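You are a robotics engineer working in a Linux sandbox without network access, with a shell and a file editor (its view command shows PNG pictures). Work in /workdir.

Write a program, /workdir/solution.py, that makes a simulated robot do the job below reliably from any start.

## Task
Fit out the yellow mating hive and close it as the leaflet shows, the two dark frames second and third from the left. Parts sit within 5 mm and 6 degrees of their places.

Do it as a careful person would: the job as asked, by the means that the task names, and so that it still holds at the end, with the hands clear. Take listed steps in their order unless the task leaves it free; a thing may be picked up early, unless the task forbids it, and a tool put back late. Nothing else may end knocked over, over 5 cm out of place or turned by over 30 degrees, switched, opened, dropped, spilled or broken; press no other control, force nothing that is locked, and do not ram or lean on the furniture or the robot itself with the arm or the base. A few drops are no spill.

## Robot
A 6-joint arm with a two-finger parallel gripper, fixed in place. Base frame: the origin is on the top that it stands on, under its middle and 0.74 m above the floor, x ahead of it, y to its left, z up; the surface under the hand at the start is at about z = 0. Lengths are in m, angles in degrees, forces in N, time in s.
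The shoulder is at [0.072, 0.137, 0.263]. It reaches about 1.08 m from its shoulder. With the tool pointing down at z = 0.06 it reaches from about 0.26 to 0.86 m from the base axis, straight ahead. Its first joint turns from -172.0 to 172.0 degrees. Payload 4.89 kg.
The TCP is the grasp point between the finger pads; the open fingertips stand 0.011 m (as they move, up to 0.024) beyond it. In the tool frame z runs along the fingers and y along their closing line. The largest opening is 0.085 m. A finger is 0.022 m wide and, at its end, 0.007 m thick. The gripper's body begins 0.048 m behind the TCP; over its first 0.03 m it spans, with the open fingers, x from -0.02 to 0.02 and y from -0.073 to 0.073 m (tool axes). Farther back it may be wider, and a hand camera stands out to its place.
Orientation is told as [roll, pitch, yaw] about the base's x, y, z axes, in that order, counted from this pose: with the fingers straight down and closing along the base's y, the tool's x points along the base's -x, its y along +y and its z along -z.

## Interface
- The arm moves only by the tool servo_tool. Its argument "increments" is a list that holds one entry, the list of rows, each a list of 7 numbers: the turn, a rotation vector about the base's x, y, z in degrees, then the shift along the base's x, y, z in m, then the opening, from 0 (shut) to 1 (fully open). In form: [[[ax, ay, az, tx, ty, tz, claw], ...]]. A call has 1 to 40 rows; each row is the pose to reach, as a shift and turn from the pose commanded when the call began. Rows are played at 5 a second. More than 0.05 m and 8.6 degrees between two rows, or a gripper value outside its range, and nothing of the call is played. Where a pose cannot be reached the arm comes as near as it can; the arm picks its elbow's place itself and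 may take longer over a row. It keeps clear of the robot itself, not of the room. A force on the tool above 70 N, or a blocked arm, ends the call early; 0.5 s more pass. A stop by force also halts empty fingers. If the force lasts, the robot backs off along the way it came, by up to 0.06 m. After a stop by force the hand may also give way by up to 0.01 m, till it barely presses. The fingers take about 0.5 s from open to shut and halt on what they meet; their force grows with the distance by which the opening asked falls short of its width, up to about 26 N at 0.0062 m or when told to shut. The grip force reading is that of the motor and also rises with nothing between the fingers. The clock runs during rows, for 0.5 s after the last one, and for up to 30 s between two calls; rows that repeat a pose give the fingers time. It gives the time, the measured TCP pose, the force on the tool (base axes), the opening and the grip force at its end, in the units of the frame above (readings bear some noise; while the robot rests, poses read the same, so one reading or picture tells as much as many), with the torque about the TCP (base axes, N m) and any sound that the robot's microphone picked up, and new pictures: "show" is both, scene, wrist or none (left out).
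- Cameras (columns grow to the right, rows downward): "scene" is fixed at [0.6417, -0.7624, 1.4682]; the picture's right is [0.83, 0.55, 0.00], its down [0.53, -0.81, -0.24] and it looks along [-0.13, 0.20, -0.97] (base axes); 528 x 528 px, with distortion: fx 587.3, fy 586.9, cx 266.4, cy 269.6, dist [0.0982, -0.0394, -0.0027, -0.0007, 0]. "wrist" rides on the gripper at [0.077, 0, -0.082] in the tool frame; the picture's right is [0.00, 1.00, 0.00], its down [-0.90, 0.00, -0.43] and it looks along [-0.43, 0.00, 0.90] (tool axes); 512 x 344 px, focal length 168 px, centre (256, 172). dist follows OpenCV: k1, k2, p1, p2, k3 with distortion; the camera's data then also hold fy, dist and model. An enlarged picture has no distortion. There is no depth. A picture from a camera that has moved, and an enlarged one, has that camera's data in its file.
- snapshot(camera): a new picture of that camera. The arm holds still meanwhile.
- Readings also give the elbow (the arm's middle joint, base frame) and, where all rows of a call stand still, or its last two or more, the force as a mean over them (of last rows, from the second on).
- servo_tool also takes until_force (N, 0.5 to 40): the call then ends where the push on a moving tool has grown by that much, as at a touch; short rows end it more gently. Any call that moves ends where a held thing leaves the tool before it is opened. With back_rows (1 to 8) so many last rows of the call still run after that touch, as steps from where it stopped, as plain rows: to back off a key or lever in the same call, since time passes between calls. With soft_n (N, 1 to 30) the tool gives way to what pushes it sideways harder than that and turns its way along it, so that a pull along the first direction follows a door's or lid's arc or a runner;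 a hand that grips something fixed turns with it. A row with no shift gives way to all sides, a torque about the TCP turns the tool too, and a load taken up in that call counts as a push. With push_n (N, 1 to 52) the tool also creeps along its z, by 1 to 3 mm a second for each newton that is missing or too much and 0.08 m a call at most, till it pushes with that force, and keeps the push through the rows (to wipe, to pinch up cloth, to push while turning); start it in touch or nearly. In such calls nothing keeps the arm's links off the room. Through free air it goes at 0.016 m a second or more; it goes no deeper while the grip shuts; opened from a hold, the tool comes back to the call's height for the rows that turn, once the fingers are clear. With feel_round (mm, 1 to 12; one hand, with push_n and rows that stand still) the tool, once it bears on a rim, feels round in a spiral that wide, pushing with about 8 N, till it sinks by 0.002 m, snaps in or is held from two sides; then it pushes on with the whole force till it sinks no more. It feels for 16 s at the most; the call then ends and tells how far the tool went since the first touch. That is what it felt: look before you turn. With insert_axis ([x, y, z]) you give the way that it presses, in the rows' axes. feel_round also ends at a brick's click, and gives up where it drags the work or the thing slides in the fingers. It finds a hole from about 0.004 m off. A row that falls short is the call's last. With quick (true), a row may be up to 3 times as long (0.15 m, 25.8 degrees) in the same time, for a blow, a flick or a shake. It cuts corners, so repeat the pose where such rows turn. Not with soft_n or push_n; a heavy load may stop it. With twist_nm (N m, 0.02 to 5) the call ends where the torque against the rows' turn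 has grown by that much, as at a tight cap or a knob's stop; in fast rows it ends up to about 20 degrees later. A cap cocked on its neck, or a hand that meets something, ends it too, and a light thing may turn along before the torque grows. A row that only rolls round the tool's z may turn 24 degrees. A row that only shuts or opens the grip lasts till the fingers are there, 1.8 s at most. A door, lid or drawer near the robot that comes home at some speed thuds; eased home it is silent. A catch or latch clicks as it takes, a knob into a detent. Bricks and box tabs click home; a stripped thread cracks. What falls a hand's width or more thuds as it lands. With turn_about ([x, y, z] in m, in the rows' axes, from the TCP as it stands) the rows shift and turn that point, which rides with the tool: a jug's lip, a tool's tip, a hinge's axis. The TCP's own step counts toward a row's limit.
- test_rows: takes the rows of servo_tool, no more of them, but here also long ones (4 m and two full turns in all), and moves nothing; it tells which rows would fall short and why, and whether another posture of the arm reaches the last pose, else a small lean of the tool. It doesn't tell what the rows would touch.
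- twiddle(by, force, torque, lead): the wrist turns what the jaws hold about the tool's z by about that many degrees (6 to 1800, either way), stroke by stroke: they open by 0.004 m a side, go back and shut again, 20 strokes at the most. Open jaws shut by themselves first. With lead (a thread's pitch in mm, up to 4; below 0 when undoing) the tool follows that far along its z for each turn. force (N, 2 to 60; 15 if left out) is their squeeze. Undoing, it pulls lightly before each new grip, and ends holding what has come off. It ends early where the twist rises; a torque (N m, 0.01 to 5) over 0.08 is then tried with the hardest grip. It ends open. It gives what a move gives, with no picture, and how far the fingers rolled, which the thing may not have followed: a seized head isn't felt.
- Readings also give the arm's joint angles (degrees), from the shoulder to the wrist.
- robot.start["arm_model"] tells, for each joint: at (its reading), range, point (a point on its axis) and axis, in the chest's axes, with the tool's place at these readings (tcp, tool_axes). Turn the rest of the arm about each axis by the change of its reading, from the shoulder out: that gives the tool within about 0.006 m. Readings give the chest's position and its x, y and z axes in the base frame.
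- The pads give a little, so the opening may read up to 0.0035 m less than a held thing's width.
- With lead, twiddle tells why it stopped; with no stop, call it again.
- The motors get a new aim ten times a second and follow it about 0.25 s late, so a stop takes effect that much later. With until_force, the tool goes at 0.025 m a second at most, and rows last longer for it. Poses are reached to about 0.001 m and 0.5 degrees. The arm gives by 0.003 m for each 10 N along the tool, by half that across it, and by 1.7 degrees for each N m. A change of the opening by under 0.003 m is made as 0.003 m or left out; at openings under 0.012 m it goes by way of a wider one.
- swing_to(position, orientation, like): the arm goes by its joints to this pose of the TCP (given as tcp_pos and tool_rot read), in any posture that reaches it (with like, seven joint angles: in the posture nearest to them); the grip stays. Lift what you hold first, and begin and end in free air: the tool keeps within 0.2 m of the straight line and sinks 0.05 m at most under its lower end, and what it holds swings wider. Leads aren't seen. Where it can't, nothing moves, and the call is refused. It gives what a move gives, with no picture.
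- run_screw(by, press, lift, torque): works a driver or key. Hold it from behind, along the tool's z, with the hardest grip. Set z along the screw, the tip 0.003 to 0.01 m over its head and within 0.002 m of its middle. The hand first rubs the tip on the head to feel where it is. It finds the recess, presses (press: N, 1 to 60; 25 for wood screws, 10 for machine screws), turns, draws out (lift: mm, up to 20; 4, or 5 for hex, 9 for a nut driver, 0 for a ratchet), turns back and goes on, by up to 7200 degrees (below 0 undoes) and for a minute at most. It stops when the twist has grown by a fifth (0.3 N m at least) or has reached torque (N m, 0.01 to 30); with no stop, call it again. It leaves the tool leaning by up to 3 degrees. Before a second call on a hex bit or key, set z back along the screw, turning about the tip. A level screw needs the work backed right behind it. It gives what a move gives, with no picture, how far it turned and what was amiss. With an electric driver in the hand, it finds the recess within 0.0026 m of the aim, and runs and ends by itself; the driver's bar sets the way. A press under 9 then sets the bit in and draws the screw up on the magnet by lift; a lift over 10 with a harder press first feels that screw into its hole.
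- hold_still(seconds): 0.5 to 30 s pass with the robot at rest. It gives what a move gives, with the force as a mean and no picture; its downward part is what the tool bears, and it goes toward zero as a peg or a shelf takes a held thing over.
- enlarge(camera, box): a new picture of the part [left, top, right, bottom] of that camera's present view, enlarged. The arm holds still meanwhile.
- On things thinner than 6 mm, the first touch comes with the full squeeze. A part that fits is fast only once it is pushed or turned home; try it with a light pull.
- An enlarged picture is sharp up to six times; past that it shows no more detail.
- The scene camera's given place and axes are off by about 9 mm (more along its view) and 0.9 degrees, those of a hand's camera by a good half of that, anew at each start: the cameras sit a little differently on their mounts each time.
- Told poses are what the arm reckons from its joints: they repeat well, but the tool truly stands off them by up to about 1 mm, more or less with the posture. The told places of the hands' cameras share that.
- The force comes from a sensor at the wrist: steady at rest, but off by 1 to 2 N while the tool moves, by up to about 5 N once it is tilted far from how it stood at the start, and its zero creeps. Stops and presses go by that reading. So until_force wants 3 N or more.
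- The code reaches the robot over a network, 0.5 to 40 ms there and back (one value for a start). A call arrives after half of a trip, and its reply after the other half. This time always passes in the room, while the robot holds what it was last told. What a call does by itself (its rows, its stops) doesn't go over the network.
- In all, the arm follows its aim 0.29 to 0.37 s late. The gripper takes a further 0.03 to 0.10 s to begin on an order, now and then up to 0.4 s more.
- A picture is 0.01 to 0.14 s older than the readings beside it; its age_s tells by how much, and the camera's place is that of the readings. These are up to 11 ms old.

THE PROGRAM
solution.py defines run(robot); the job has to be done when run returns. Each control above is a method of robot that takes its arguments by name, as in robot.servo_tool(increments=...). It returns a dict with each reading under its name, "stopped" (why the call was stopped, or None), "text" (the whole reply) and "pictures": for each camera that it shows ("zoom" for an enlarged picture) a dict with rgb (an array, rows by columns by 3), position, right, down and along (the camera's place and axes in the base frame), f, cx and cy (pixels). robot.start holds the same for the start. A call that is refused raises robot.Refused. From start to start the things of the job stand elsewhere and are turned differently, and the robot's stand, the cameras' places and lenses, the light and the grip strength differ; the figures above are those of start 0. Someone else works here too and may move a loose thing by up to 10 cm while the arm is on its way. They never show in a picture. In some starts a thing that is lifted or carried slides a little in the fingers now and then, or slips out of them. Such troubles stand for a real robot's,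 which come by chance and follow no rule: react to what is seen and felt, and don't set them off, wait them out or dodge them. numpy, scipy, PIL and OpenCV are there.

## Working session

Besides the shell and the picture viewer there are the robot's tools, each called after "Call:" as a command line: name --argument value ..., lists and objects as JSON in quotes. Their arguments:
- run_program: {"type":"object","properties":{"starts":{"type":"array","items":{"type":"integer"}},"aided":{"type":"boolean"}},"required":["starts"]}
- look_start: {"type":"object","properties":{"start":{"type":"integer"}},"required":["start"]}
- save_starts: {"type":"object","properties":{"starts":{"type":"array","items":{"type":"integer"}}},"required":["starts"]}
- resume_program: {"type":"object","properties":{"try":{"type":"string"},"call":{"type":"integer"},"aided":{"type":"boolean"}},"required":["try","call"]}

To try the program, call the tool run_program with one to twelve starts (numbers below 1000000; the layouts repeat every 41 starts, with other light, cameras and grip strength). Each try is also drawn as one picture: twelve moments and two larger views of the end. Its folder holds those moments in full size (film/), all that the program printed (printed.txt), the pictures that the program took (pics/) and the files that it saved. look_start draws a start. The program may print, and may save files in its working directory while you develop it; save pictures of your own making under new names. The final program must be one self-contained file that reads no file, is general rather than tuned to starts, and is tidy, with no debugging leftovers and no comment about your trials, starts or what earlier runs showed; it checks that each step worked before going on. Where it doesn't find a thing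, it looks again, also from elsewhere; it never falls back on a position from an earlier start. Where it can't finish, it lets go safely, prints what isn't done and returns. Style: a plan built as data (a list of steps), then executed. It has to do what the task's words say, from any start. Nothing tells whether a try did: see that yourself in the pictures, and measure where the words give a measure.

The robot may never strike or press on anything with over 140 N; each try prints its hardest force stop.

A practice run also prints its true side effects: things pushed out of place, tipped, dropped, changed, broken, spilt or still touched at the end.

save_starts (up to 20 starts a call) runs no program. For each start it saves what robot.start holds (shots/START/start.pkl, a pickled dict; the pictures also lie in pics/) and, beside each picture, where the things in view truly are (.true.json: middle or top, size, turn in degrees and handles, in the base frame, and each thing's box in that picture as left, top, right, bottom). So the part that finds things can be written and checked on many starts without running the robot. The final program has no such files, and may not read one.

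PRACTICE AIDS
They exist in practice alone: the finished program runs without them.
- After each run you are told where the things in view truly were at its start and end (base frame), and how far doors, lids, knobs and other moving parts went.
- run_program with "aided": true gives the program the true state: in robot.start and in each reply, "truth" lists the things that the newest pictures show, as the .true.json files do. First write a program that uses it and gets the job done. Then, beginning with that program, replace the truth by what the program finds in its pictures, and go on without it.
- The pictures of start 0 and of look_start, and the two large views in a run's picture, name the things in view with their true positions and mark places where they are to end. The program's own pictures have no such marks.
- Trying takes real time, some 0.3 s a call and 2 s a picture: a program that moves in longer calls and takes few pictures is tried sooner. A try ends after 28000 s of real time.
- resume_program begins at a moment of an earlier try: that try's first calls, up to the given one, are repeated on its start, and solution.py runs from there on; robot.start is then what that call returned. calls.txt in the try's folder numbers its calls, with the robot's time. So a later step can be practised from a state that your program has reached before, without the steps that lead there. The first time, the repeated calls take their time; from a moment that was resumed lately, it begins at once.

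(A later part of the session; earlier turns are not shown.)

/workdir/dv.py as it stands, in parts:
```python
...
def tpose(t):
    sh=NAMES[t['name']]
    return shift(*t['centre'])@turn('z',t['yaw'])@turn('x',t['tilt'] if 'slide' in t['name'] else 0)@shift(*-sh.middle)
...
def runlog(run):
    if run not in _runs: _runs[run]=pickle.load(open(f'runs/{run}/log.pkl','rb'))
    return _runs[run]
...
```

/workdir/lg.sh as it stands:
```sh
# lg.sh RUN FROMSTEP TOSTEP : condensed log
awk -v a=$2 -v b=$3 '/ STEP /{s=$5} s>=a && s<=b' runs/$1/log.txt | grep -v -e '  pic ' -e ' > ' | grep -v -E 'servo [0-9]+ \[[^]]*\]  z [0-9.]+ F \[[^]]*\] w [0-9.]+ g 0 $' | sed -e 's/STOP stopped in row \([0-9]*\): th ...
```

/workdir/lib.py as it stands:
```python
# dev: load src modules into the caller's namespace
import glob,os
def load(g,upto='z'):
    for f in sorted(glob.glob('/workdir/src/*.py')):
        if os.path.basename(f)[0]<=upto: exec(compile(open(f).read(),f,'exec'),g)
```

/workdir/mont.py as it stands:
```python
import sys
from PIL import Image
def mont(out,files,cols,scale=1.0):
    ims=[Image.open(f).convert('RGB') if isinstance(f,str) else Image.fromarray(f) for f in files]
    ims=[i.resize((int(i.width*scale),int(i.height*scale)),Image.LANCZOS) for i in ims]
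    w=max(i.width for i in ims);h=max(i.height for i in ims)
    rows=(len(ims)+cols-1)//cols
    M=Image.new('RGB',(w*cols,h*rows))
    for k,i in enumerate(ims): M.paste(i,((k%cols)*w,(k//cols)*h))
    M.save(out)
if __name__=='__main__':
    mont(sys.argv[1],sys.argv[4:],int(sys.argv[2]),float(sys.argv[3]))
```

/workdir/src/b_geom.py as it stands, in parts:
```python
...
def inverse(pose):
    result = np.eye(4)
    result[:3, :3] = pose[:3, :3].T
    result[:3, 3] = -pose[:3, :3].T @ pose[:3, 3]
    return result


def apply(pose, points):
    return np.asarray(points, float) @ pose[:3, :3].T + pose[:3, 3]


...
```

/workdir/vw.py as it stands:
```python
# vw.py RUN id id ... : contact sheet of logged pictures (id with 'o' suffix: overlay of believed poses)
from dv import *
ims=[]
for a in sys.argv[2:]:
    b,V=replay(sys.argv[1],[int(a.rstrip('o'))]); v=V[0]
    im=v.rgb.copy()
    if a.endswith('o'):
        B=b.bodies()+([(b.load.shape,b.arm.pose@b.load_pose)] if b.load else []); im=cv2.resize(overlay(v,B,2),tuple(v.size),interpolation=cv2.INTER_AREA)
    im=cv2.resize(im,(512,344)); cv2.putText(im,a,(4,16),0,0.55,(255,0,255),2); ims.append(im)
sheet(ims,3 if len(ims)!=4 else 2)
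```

```bash
cd /workdir && for r in 13 18 1; do echo == $r; bash lg.sh 018_start$r 3 3 | grep -v 'recognise hive' | head -48 | cut -c1-170; done
```

```text
== 13
 42 114 191 STEP 3 put the entrance slide in its guides
 48 136 209 recognise entrance slide [20, 21, 22] True q [1.16] [859 282 15] err[-0.9 -0.5 1.2] dyaw 0.2 tilt 53.6/54.0 0s
 48 136 211 transfer entrance slide to hive REST cost 4.2 lean 23,30 width 50.0 open 58.0 rise 60 drop 0 grip [-0.0 4.7 59.3] 2s
 50 140 214 recognise entrance slide [23] True q [1.21] [858 283 15] err[-1.5 -0.5 1.1] dyaw 0.2 tilt 53.6/54.0 0s
 51 144 217 servo 16 [18 18 -59] u4.0 z 50.5 F [-1.3 -1.0 0.4] w 58.1 g 0 
 52 145 220 servo 3 [0 0 0] z 50.8 F [-1.3 -0.9 0.3] w 49.9 g 37 
 53 149 225 servo 15 [0 0 60] u12 z 110.8 F [-1.0 -0.3 -0.6] w 49.9 g 37 
 54 154 231 servo 23 [-248 -292 66] z 176.1 F [1.0 1.2 0.8] w 49.9 g 37 
 56 154 233 load entrance slide [24, 25] q [0.65 0.66] moved [-0.7 -0.6 2.7] [-0.2 0.0 0.2] err[-2.1 -0.7 -0.3] dyaw -0.7 tilt 0.3/1.0
 57 160 240 servo 20 [-1 -1 -37] u4.0 z 138.8 F [1.0 1.2 0.5] w 49.9 g 37 
 58 162 242 servo 9 [-0 0 -9] u4.0 z 133.4 F [0.9 1.1 1.5] w 49.9 g 37 TOUCH9
 60 168 246 servo 14 [22 24 56] u8 z 189.2 F [0.4 1.1 -0.2] w 54.8 g 0 
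 66 179 256 recognise entrance slide [26, 27, 28] True q [0.88] [584 -37 97] err[-0.6 -0.2 -0.3] dyaw 0.6 tilt 0.0/0.0 0s
 66 179 256 transfer entrance slide to hive final cost 1.8 lean 10,10 width 15.0 open 29.0 rise 60 drop 0 grip [0.0 -21.3 61.5] 0s
 69 187 262 recognise entrance slide [29] True q [1.00] [584 -37 97] err[-1.1 -0.1 -0.4] dyaw 0.7 tilt 0.0/0.0 0s
 70 191 265 servo 17 [7 9 -65] u4.0 z 133.0 F [-0.6 -0.1 0.8] w 28.8 g 0 
 71 193 267 servo 3 [0 0 0] z 133.0 F [-0.5 -0.4 0.5] w 16.1 g 37 
 72 196 271 servo 15 [0 0 60] u12 z 192.6 F [-0.3 -0.2 -0.4] w 16.1 g 36 
 73 203 280 servo 31 [164 30 -2] z 191.2 F [0.2 0.4 0.1] w 16.1 g 37 
 74 206 284 servo 10 [25 15 -68] z 122.8 F [0.7 0.7 0.6] w 16.1 g 37 
 76 206 285 load entrance slide [30, 31] q [0.47 0.52] moved [1.3 -0.9 0.9] [0.0 -0.3 0.0] err[0.4 -0.7 -1.2] dyaw -0.2 tilt 0.1/1.0
 77 212 292 servo 22 [-5 -6 -41] u4.0 z 81.6 F [0.1 0.7 0.4] w 16.1 g 37 
 78 214 296 servo 9 [0 -1 -9] u4.0 z 74.7 F [-0.2 1.3 1.5] w 16.1 g 37 TOUCH9
 80 220 300 servo 15 [8 9 64] u8 z 138.6 F [0.4 0.4 0.1] w 20.0 g 0 
 81 220 301 sits_well entrance slide True q [1.08] off [1.5] 0.2 err[0.1 0.1 0.3] dyaw -0.0 tilt 0.2/4.0
== 18
 84 222 302 STEP 3 put the entrance slide in its guides
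 90 246 323 recognise entrance slide [30, 31, 32] True q [1.26] [786 295 15] err[0.0 0.8 0.5] dyaw -0.4 tilt 53.9/54.0 0s
 90 246 325 transfer entrance slide to hive REST cost 3.9 lean 23,30 width 50.0 open 58.0 rise 30 drop 0 grip [-0.0 4.7 59.3] 1s
 92 251 329 recognise entrance slide [33] True q [1.27] [786 294 14] err[0.4 0.2 0.4] dyaw -0.1 tilt 53.8/54.0 0s
 93 255 332 servo 17 [-22 14 -59] u4.0 z 49.7 F [1.6 0.5 1.6] w 58.0 g 0 
 94 257 333 servo 3 [0 0 0] z 50.0 F [1.1 0.3 1.5] w 50.0 g 42 
 95 259 336 servo 8 [0 0 30] u12 z 80.0 F [1.0 0.5 0.5] w 50.0 g 42 
 96 265 342 servo 27 [-132 -452 97] z 176.3 F [-1.3 -0.6 -0.9] w 50.0 g 43 
 98 265 344 load entrance slide [34, 35] q [0.74] moved [-0.8 -0.5 1.5] [-0.2 0.5 0.2] err[1.6 -0.6 0.0] dyaw 0.5 tilt 0.7/1.0
 99 270 349 servo 20 [2 -0 -38] u4.0 z 138.4 F [-1.8 -0.3 -0.8] w 50.0 g 43 
 100 273 352 servo 9 [-0 -0 -10] u4.0 z 132.2 F [-1.3 -0.5 0.3] w 50.0 g 42 TOUCH9
 102 278 355 servo 15 [-34 -3 56] u8 z 187.9 F [-0.7 -0.4 -1.2] w 54.8 g 0 
 108 290 365 recognise entrance slide [36, 37, 38] True q [1.18] [689 -165 97] err[0.5 0.7 -0.2] dyaw 0.2 tilt 0.2/0.0 0s
 108 290 366 transfer entrance slide to hive final cost 2.1 lean 9,10 width 15.0 open 29.0 rise 60 drop 0 grip [0.0 -21.3 61.5] 0s
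 111 297 372 recognise entrance slide [39] True q [1.22] [690 -166 97] err[0.7 0.3 -0.2] dyaw 0.2 tilt 0.1/0.0 0s
 112 301 374 servo 16 [-11 -1 -64] u4.0 z 133.0 F [0.7 0.1 1.0] w 28.8 g 0 
 113 303 376 servo 3 [0 0 0] z 133.1 F [0.3 0.1 1.2] w 16.0 g 43 
 114 306 380 servo 15 [0 0 60] u12 z 193.0 F [0.7 0.3 0.0] w 16.0 g 42 
 115 313 388 servo 31 [-140 76 -2] z 190.5 F [-0.1 -0.4 -0.2] w 16.0 g 43 
 116 316 392 servo 10 [-30 18 -68] z 123.5 F [0.3 -0.1 0.2] w 16.0 g 43 
 117 316 393 MOVED leaflet [4 -2 0] yaw 79.0 80.0 tilt 0 since 70
 118 316 394 load entrance slide [40, 41] q [0.42 0.47] moved [0.8 0.1 0.8] [-0.0 -0.2 0.0] err[-0.1 -0.1 -0.5] dyaw -0.5 tilt 0.1/0.0
 119 322 401 servo 22 [8 1 -42] u4.0 z 81.4 F [-0.4 0.0 -0.2] w 16.0 g 43 
 120 324 403 servo 9 [0 0 -9] u4.0 z 75.0 F [-0.4 -0.2 0.1] w 16.0 g 43 TOUCH8
 122 330 408 servo 14 [-12 -1 64] u8 z 138.9 F [0.1 0.0 -0.6] w 19.6 g 0 
 123 330 408 sits_well entrance slide True q [1.08] off [1.8] 0.0 err[-0.8 0.7 0.5] dyaw -0.4 tilt 0.1/4.0
== 1
 59 140 223 STEP 3 put the entrance slide in its guides
 66 161 239 recognise entrance slide [22, 23, 24] True q [1.27] [863 205 17] err[-0.9 2.2 0.2] dyaw -0.5 tilt 58.5/59.0 0s
 66 161 249 transfer entrance slide to None REST cost 2.1 lean 10,3 width 50.0 open 64.0 rise 110 drop 0 grip [-0.0 12.5 36.6] 10s
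 68 174 258 recognise entrance slide [25] True q [1.19] [863 205 17] err[-0.5 1.9 0.2] dyaw -0.2 tilt 58.4/59.0 0s
 69 178 261 servo 17 [4 12 -64] u4.0 z 44.6 F [0.3 0.0 -0.1] w 64.0 g 0 
 70 180 263 servo 3 [0 0 0] z 45.1 F [0.2 -0.1 0.3] w 50.0 g 34 
 71 186 270 servo 27 [0 0 110] u12 z 154.9 F [0.4 -0.3 -0.4] w 50.0 g 33 
 72 192 279 servo 29 [-309 18 -95] z 59.6 F [0.2 -0.1 0.6] w 50.0 g 34 
 73 192 279 load entrance slide [26] q [0.76] moved [-1.4 -1.0 0.2] [-0.1 -0.3 0.2] err[-2.0 1.4 -0.0] dyaw -0.2 tilt 56.5/57.0
 74 195 282 servo 11 [2 0 -19] u4.0 z 41.0 F [0.1 0.1 0.5] w 50.0 g 33 
 75 197 285 servo 9 [-0 -0 -9] u4.0 z 35.9 F [0.0 -0.2 1.4] w 50.0 g 34 TOUCH8
 77 202 288 servo 14 [-4 -4 65] u8 z 100.4 F [0.3 -0.1 0.5] w 54.8 g 0 
 84 214 299 recognise entrance slide [27, 28, 29] True q [1.07] [561 220 7] err[-0.2 1.3 0.7] dyaw -0.0 tilt 53.7/54.0 0s
 84 214 302 transfer entrance slide to hive final cost 5.4 lean 63,10 width 15.0 open 29.0 rise 30 drop 0 grip [0.0 -21.3 61.5] 4s
 86 221 308 recognise entrance slide [30] True q [1.25] [561 221 6] err[0.4 2.1 0.5] dyaw 0.1 tilt 53.7/54.0 0s
 87 226 311 servo 17 [-40 -40 -30] u4.0 z 21.6 F [-3.6 -0.4 -0.2] w 28.9 g 0 
 88 227 313 servo 3 [0 0 0] z 21.7 F [-3.3 0.0 0.5] w 15.9 g 34 
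 89 229 315 servo 8 [0 0 30] u12 z 51.7 F [-3.5 -0.3 -0.8] w 15.9 g 34 
 89 229 316 TROUBLE no free way was found for the arm
 90 232 319 servo 8 [-0 0 70] z 122.1 F [-3.3 -0.6 -0.7] w 15.9 g 34 
 91 232 320 load entrance slide [31] q [0.81] moved [-0.4 1.1 1.4] [-0.1 0.1 -0.1] err[-1.0 1.3 -1.4] dyaw 0.2 tilt 54.1/55.0
 92 241 329 servo 40 [1 -0 -91] u4.0 z 30.9 F [-3.2 -0.1 -0.7] w 15.9 g 34 
 93 242 331 servo 1 [0 0 0] u4.0 z 30.9 F [-3.4 -0.4 -1.0] w 15.9 g 34 
 94 244 333 servo 6 [0 0 -6] u4.0 z 25.7 F [-3.2 -0.6 -0.6] w 15.9 g 34 
 96 248 336 servo 14 [41 42 29] u8 z 54.3 F [-3.9 -0.9 -0.3] w 20.0 g 0 
 106 267 351 recognise entrance slide [34, 35, 36] True q [0.99] [559 219 7] err[-1.7 1.5 1.1] dyaw 0.7 tilt 55.0/54.0 0s
 106 267 354 transfer entrance slide to hive final cost 6.4 lean 55,0 width 15.0 open 29.0 rise 30 drop 15 grip [-0.0 -18.0 64.7] 4s
 108 275 360 recognise entrance slide [37] True q [1.11] [560 219 7] err[-0.6 2.4 0.7] dyaw 0.7 tilt 54.5/54.0 0s
 109 279 362 servo 17 [-37 -36 -37] u4.0 z 27.3 F [-2.7 -0.1 -0.3] w 28.9 g 0 
 110 281 364 servo 3 [0 0 0] z 26.8 F [-3.5 0.1 1.7] w 15.9 g 34 
 111 283 366 servo 8 [0 0 30] u12 z 56.7 F [-2.8 -0.4 -1.1] w 15.9 g 34 
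 112 291 374 servo 36 [-30 -170 150] z 206.3 F [-0.4 0.0 -0.1] w 15.9 g 33 
 113 295 379 servo 18 [-40 -50 -81] z 125.5 F [-0.1 -0.2 0.5] w 15.9 g 34 
 115 295 380 load entrance slide [38, 39] q [0.62 0.63] moved [-1.0 -0.4 2.1] [0.1 0.5 -0.2] err[-0.4 1.2 -0.4] dyaw 0.3 tilt 0.7/1.0
 116 300 386 servo 16 [10 1 -24] u4.0 z 102.7 F [-0.2 -0.1 0.5] w 15.9 g 33 
 117 302 389 servo 7 [0 0 -7] u4.0 z 95.7 F [0.1 -0.4 0.3] w 15.9 g 34 
 119 307 392 servo 14 [0 0 65] u8 z 160.2 F [-0.1 -0.3 0.0] w 20.0 g 0 
 120 307 393 sits_well entrance slide True q [1.10] off [1.1] 0.2 err[-0.9 1.2 1.0] dyaw -0.1 tilt 0.2/3.0
```

```bash
cd /workdir && for r in 1 13; do echo == $r; bash lg.sh 018_start$r 4 6 | grep -v 'recognise hive' | head -44 | cut -c1-170; done; tail -30 runs/018_start13/printed.txt | cut -c1-300
```

```text
== 1
 120 307 393 STEP 4 stand the feeder at the right end
 124 313 399 recognise feeder [41, 42] True q [0.97] [734 165 56] err[-0.4 1.4 -0.1] dyaw -0.1 tilt 0.2/0.0 0s
 124 313 399 transfer feeder to hive final cost 0.2 lean 0,0 width 10.0 open 34.0 rise 30 drop 0 grip [-0.0 0.0 98.8] 0s
 126 318 403 recognise feeder [43] True q [0.85] [734 165 56] err[0.3 1.4 -0.0] dyaw -0.3 tilt 0.2/0.0 0s
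 127 322 406 servo 17 [0 1 -65] u4.0 z 106.6 F [0.0 -0.3 0.6] w 34.0 g 0 
 128 324 408 servo 3 [0 0 0] z 106.6 F [-0.1 -0.1 0.9] w 10.0 g 34 
 129 326 411 servo 8 [0 0 30] u12 z 136.3 F [-0.2 -0.5 -0.6] w 10.0 g 34 
 130 330 417 servo 18 [-112 -254 94] z 230.9 F [0.1 0.1 0.2] w 10.0 g 34 
 132 330 419 load feeder [44, 45] q [0.55 0.56] moved [-0.7 0.9 -0.1] [-0.1 -0.3 0.0] err[-0.2 2.3 0.2] dyaw -0.2 tilt 0.6/0.0
 133 340 430 servo 40 [3 1 -91] u4.0 z 139.9 F [-0.3 -0.5 -0.2] w 10.0 g 34 
 134 343 433 servo 10 [0 0 -21] u4.0 z 118.6 F [-0.1 -0.1 -0.5] w 10.0 g 34 
 135 345 436 servo 9 [0 -0 -9] u4.0 z 113.1 F [0.1 -0.2 0.9] w 10.0 g 34 TOUCH7
 137 350 440 servo 14 [-0 1 65] u8 z 177.7 F [0.1 -0.1 0.2] w 14.0 g 0 
 138 350 440 sits_well feeder True q [0.70] off [1.3] 0.0 err[-0.8 2.3 -0.1] dyaw 0.2 tilt 0.2/0.0
 138 350 440 STEP 5 put a candy block in the feeder's front half
 142 362 454 recognise candy block [47, 48] True q [1.11] [813 180 52] err[-0.8 2.2 -0.7] dyaw 1.9 tilt 0.8/0.0 0s
 142 362 457 transfer candy block to hive final cost 3.7 lean 0,0 width 28.4 open 52.4 rise 30 drop 12 grip [-0.0 0.0 99.8] 2s
 144 367 460 recognise candy block [49] True q [1.28] [814 180 52] err[-0.1 2.1 -0.9] dyaw -0.5 tilt 0.7/0.0 0s
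 145 372 464 servo 19 [2 -0 -66] u4.0 z 106.9 F [-0.4 -0.5 1.0] w 52.1 g 0 
 146 373 465 servo 3 [0 0 0] z 107.2 F [-0.2 -0.4 1.3] w 29.2 g 33 
 147 375 468 servo 8 [0 0 30] u12 z 136.4 F [-0.1 -0.4 -1.4] w 29.2 g 33 
 148 380 475 servo 21 [-216 -271 96] z 232.6 F [-0.1 0.3 -0.5] w 28.9 g 33 
 150 380 476 load candy block [50, 51] q [0.79] moved [0.3 0.3 0.7] [-0.3 -0.1 -0.1] err[0.9 0.9 -2.1] dyaw -0.0 tilt 0.3/1.0
 151 390 487 servo 40 [1 -0 -91] u4.0 z 141.7 F [0.0 -0.1 -0.9] w 28.9 g 34 
 152 391 489 servo 3 [0 -0 -5] u4.0 z 136.4 F [-0.2 -0.2 -0.3] w 28.9 g 33 
 153 393 491 servo 6 [-0 -0 -6] u4.0 z 131.2 F [-0.3 -0.3 -0.3] w 28.9 g 34 
 155 398 495 servo 14 [-0 0 65] u8 z 195.6 F [0.0 -0.5 0.2] w 33.2 g 0 
 156 398 496 sits_well candy block True q [1.16] off [4.0] 2.3 err[-0.3 0.5 -0.1] dyaw -0.2 tilt 0.2/0.0
 156 398 496 STEP 6 put a candy block in the feeder's back half
 160 404 502 recognise candy block [53, 54] True q [0.79 0.75 0.75 0.04] [783 89 51] err[-0.7 1.9 -1.5] dyaw 1.8 tilt 0.4/0.0 1s
 160 404 504 transfer candy block to hive final cost 3.8 lean 0,0 width 28.4 open 52.4 rise 30 drop 12 grip [-0.0 0.0 99.8] 3s
 162 410 509 recognise candy block [55] True q [1.19] [783 90 51] err[-1.2 2.9 -1.6] dyaw -0.1 tilt 0.2/0.0 0s
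 163 414 511 servo 19 [-0 0 -65] u4.0 z 106.3 F [-0.2 -0.2 1.1] w 52.4 g 0 
 164 416 514 servo 3 [0 0 0] z 106.5 F [-0.1 0.3 1.4] w 28.9 g 34 
 165 418 516 servo 8 [0 0 30] u12 z 136.4 F [0.1 0.1 -1.1] w 28.9 g 34 
 166 424 523 servo 27 [-134 -174 97] z 233.0 F [0.0 -0.2 -0.5] w 28.9 g 34 
 168 424 524 load candy block [56, 57] q [0.78] moved [0.8 -0.1 -0.7] [0.4 0.4 0.1] err[1.7 0.7 -1.2] dyaw -0.0 tilt 0.9/1.0
 169 433 535 servo 40 [0 -0 -92] u4.0 z 140.7 F [-0.2 -0.3 -0.1] w 28.9 g 33 
 170 434 536 servo 2 [0 -0 -2] u4.0 z 138.1 F [0.1 -0.5 -0.3] w 28.9 g 34 
 171 436 538 servo 6 [0 -1 -6] u4.0 z 132.1 F [-0.1 0.1 -0.6] w 28.9 g 34 
 173 441 542 servo 14 [-1 -0 65] u8 z 196.8 F [-0.2 0.0 0.4] w 33.2 g 0 
 178 449 549 sits_well candy block False q [1.14] off [4.4] 1.9 err[-1.1 0.9 -1.3] dyaw 0.1 tilt 1.7/0.0
 182 456 556 recognise candy block [61, 62] True q [0.77 0.55 0.52 0.45] [653 -91 63] err[1.0 -0.7 0.2] dyaw -1.2 tilt 3.8/0.0 1s
 182 456 607 TROUBLE no way was found to take the candy block
== 13
 81 220 301 STEP 4 stand the feeder at the right end
 85 227 307 recognise feeder [33, 34] True q [1.17] [787 166 55] err[-0.3 -0.3 -0.8] dyaw -0.0 tilt 0.0/0.0 0s
 85 227 307 transfer feeder to hive final cost 0.1 lean 0,0 width 10.0 open 34.0 rise 30 drop 0 grip [-0.0 0.0 98.8] 0s
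 87 232 310 recognise feeder [35] True q [1.25] [787 166 55] err[-0.2 -0.4 -0.6] dyaw 0.0 tilt 0.1/0.0 0s
 88 236 313 servo 17 [-0 -1 -65] u4.0 z 106.5 F [-0.2 0.4 0.8] w 33.7 g 0 
 89 237 315 servo 3 [0 0 0] z 106.6 F [0.0 0.3 0.6] w 9.9 g 37 
 90 240 318 servo 8 [0 0 30] u12 z 136.6 F [-0.1 -0.2 -1.6] w 9.9 g 37 
 91 245 325 servo 22 [-174 -147 94] z 230.2 F [0.5 0.8 -0.7] w 9.9 g 37 
 93 245 326 load feeder [36, 37] q [0.67] moved [-1.6 -1.7 0.1] [0.3 -0.0 0.0] err[-0.6 -1.4 -0.7] dyaw 0.5 tilt 0.7/1.0
 94 254 336 servo 40 [-2 1 -93] u4.0 z 137.6 F [-0.3 0.1 0.1] w 9.9 g 37 
 95 256 339 servo 9 [-0 -0 -19] u4.0 z 118.8 F [-0.5 -0.1 -0.3] w 9.9 g 36 
 96 258 341 servo 9 [-0 0 -9] u4.0 z 112.6 F [0.0 -0.2 0.5] w 9.9 g 37 TOUCH8
 98 263 345 servo 14 [0 -1 65] u8 z 177.7 F [0.2 0.3 -0.5] w 14.1 g 0 
 99 263 345 sits_well feeder True q [1.14] off [0.1] 0.1 err[-0.7 -1.0 -0.5] dyaw 0.2 tilt 0.1/0.0
 99 263 345 STEP 5 put a candy block in the feeder's front half
 103 272 354 recognise candy block [39, 40] True q [0.90] [765 272 52] err[-1.7 -0.7 -1.3] dyaw 1.5 tilt 0.2/0.0 0s
 103 272 356 transfer candy block to hive final cost 5.3 lean 0,0 width 28.4 open 33.4 rise 30 drop 9 grip [-0.0 0.0 103.8] 1s
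 106 283 363 recognise candy block [41] True q [0.94] [766 273 52] err[-1.0 -0.0 -1.3] dyaw -0.2 tilt 0.2/0.0 0s
 107 288 366 servo 19 [1 1 -65] u4.0 z 110.3 F [-0.1 0.4 0.8] w 33.2 g 0 
 108 289 368 servo 3 [0 0 0] z 110.4 F [-0.6 0.2 1.1] w 29.3 g 37 
 109 292 371 servo 8 [0 0 30] u12 z 140.4 F [-0.4 0.3 -1.7] w 29.3 g 36 
 110 297 378 servo 24 [-137 -236 96] z 236.1 F [-0.1 0.0 -1.2] w 29.3 g 37 
 112 297 379 load candy block [42, 43] q [0.81] moved [0.3 -0.9 0.6] [-0.2 -0.2 -0.2] err[0.8 -0.4 -2.4] dyaw 0.3 tilt 0.3/0.0
 113 306 390 servo 40 [-0 1 -92] u4.0 z 144.5 F [-0.1 0.4 -0.5] w 29.3 g 37 
 114 308 392 servo 4 [-0 0 -7] u4.0 z 137.6 F [0.1 0.5 -0.9] w 29.3 g 37 
 115 310 394 servo 7 [-0 0 -7] u4.0 z 130.5 F [-0.1 -0.1 -0.9] w 29.3 g 37 
 117 315 398 servo 14 [0 1 65] u8 z 195.6 F [-0.2 0.0 -0.6] w 33.2 g 0 
 118 315 398 sits_well candy block True q [1.01] off [1.8] 1.9 err[-0.1 -1.4 -0.7] dyaw 0.3 tilt 0.1/0.0
 118 315 398 STEP 6 put a candy block in the feeder's back half
 122 322 404 recognise candy block [45, 46] True q [0.85] [714 263 52] err[-0.2 -0.2 -1.3] dyaw -0.4 tilt 0.3/0.0 0s
 122 322 407 transfer candy block to hive final cost 3.7 lean 0,0 width 28.4 open 52.4 rise 30 drop 12 grip [-0.0 0.0 99.8] 3s
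 125 333 415 recognise candy block [47] True q [1.08] [713 262 52] err[-0.8 -1.0 -1.3] dyaw 0.2 tilt 0.4/0.0 0s
 126 337 418 servo 17 [-0 -0 -65] u4.0 z 106.4 F [-0.3 0.2 0.2] w 52.4 g 0 
 127 339 420 servo 3 [0 0 0] z 106.6 F [-0.1 0.2 0.3] w 28.8 g 37 
 128 341 423 servo 8 [0 0 30] u12 z 136.9 F [-0.3 0.2 -1.6] w 28.8 g 37 
 129 346 430 servo 22 [-119 -264 95] z 232.1 F [0.0 0.9 -0.6] w 28.8 g 37 
 131 346 432 load candy block [48, 49] q [0.57 0.59] moved [-1.3 -0.0 0.2] [-0.6 -0.2 -0.0] err[-1.2 -0.9 -2.0] dyaw 0.3 tilt 0.4/1.0
 132 356 444 servo 40 [-1 2 -92] u4.0 z 140.5 F [-0.7 0.1 -0.7] w 28.8 g 37 
 133 357 445 servo 3 [-0 -0 -5] u4.0 z 135.9 F [-0.4 -0.2 -0.7] w 28.8 g 37 
 134 360 448 servo 7 [0 -0 -6] u4.0 z 129.8 F [0.1 0.2 0.5] w 28.8 g 37 
 136 365 452 servo 15 [1 -1 65] u8 z 194.0 F [-0.5 0.1 -0.4] w 33.2 g 0 
 137 365 452 sits_well candy block True q [1.05] off [0.4] 0.4 err[-1.3 -0.4 -0.4] dyaw -0.2 tilt 0.2/0.0
ALL DONE
calls 344 pics 121 robot s 861 real s 996
```

```bash
cd /workdir && cat > t29.py <<'E'
from dv import *
for run in sys.argv[1:]:
    L=runlog(run)[0]; tr=L[-1]['truth']; H=tpose(tr['hive'][0]); print(run)
    for n,ts in tr.items():
        for t in ts:
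            p=apply(inverse(H),t['centre'])*1e3
            if abs(p[0])<140 and abs(p[1])<110 and n!='hive': print('  ',n,p.round(1),'yaw %.0f'%((t['yaw']-tr['hive'][0]['yaw']+90)%180-90),'tilt',t['tilt'],'n',t['n'])
E
python t29.py 018_start1 018_start13; python - <<'E'
import sys; sys.path.insert(0,'/workdir')
import pickle
L=pickle.load(open('/workdir/runs/018_start1/log.pkl','rb'))[0]
print(L[-1]['truth']['candy block'][0]); print(L[-1]['truth']['hive'][0])
E
```

```text
018_start1
   candy block [ 91.5 -28.6  62.9] yaw -3 tilt 0 n 260
   candy block [94.5 28.5 62.9] yaw 0 tilt 0 n 260
   candy block [ 89.8  24.1 179.9] yaw 0 tilt 1 n 168
   entrance slide [-34.5 -77.6  37.9] yaw 0 tilt 4 n 260
   feeder [92.3 -1.5 61.9] yaw -1 tilt 0 n 260
018_start13
   pale frame [-97.    0.2  67.9] yaw 0 tilt 0 n 343
   pale frame [-2.9  0.4 67.9] yaw 0 tilt 0 n 343
   pale frame [26.9  0.8 67.9] yaw 0 tilt 0 n 343
   pale frame [ 26.9   0.8 168.9] yaw 0 tilt 1 n 239
   dark frame [-34.7   0.8  67.9] yaw 0 tilt 0 n 343
   dark frame [-66.5   1.2  67.9] yaw 0 tilt 0 n 343
   dark frame [-34.7   0.8 168.9] yaw 0 tilt 0 n 185
   candy block [ 90.4 -24.8  62.9] yaw -2 tilt 0 n 343
   candy block [90.7 26.1 62.9] yaw 0 tilt 0 n 343
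   candy block [ 89.3  26.2 178.9] yaw 0 tilt 1 n 131
   entrance slide [-34.6 -78.4  37.9] yaw 0 tilt 4 n 343
   feeder [91.2 -0.8 61.9] yaw 0 tilt 0 n 343
   excluder [56.5 -1.7 64.9] yaw 0 tilt 0 n 343
   crown board [  0.6  -0.4 123.9] yaw 0 tilt 0 n 343
   queen cage [-49.6  -0.8 105.9] yaw 88 tilt 0 n 343
   cork [ 91.2   0.7 123.9] yaw 39 tilt 0 n 343
   roof [  1.3  -1.2 130.9] yaw 1 tilt 0 n 343
{'name': 'bee candy block', 'centre': [0.595, -0.095, 0.063], 'size': [0.029, 0.034, 0.09], 'yaw': 95.0, 'tilt': 0, 'foot_top_z': [0.018, 0.108], 'n': 260}
{'name': 'mating hive body', 'centre': [0.592, -0.003, 0.059], 'size': [0.25, 0.162, 0.118], 'yaw': -82.0, 'tilt': 0, 'foot_top_z': [0.0, 0.119], 'n': 260}
```

```bash
cd /workdir && python vw.py 018_start1 52 58 59 61 62 57
```

```text
(no output)
```

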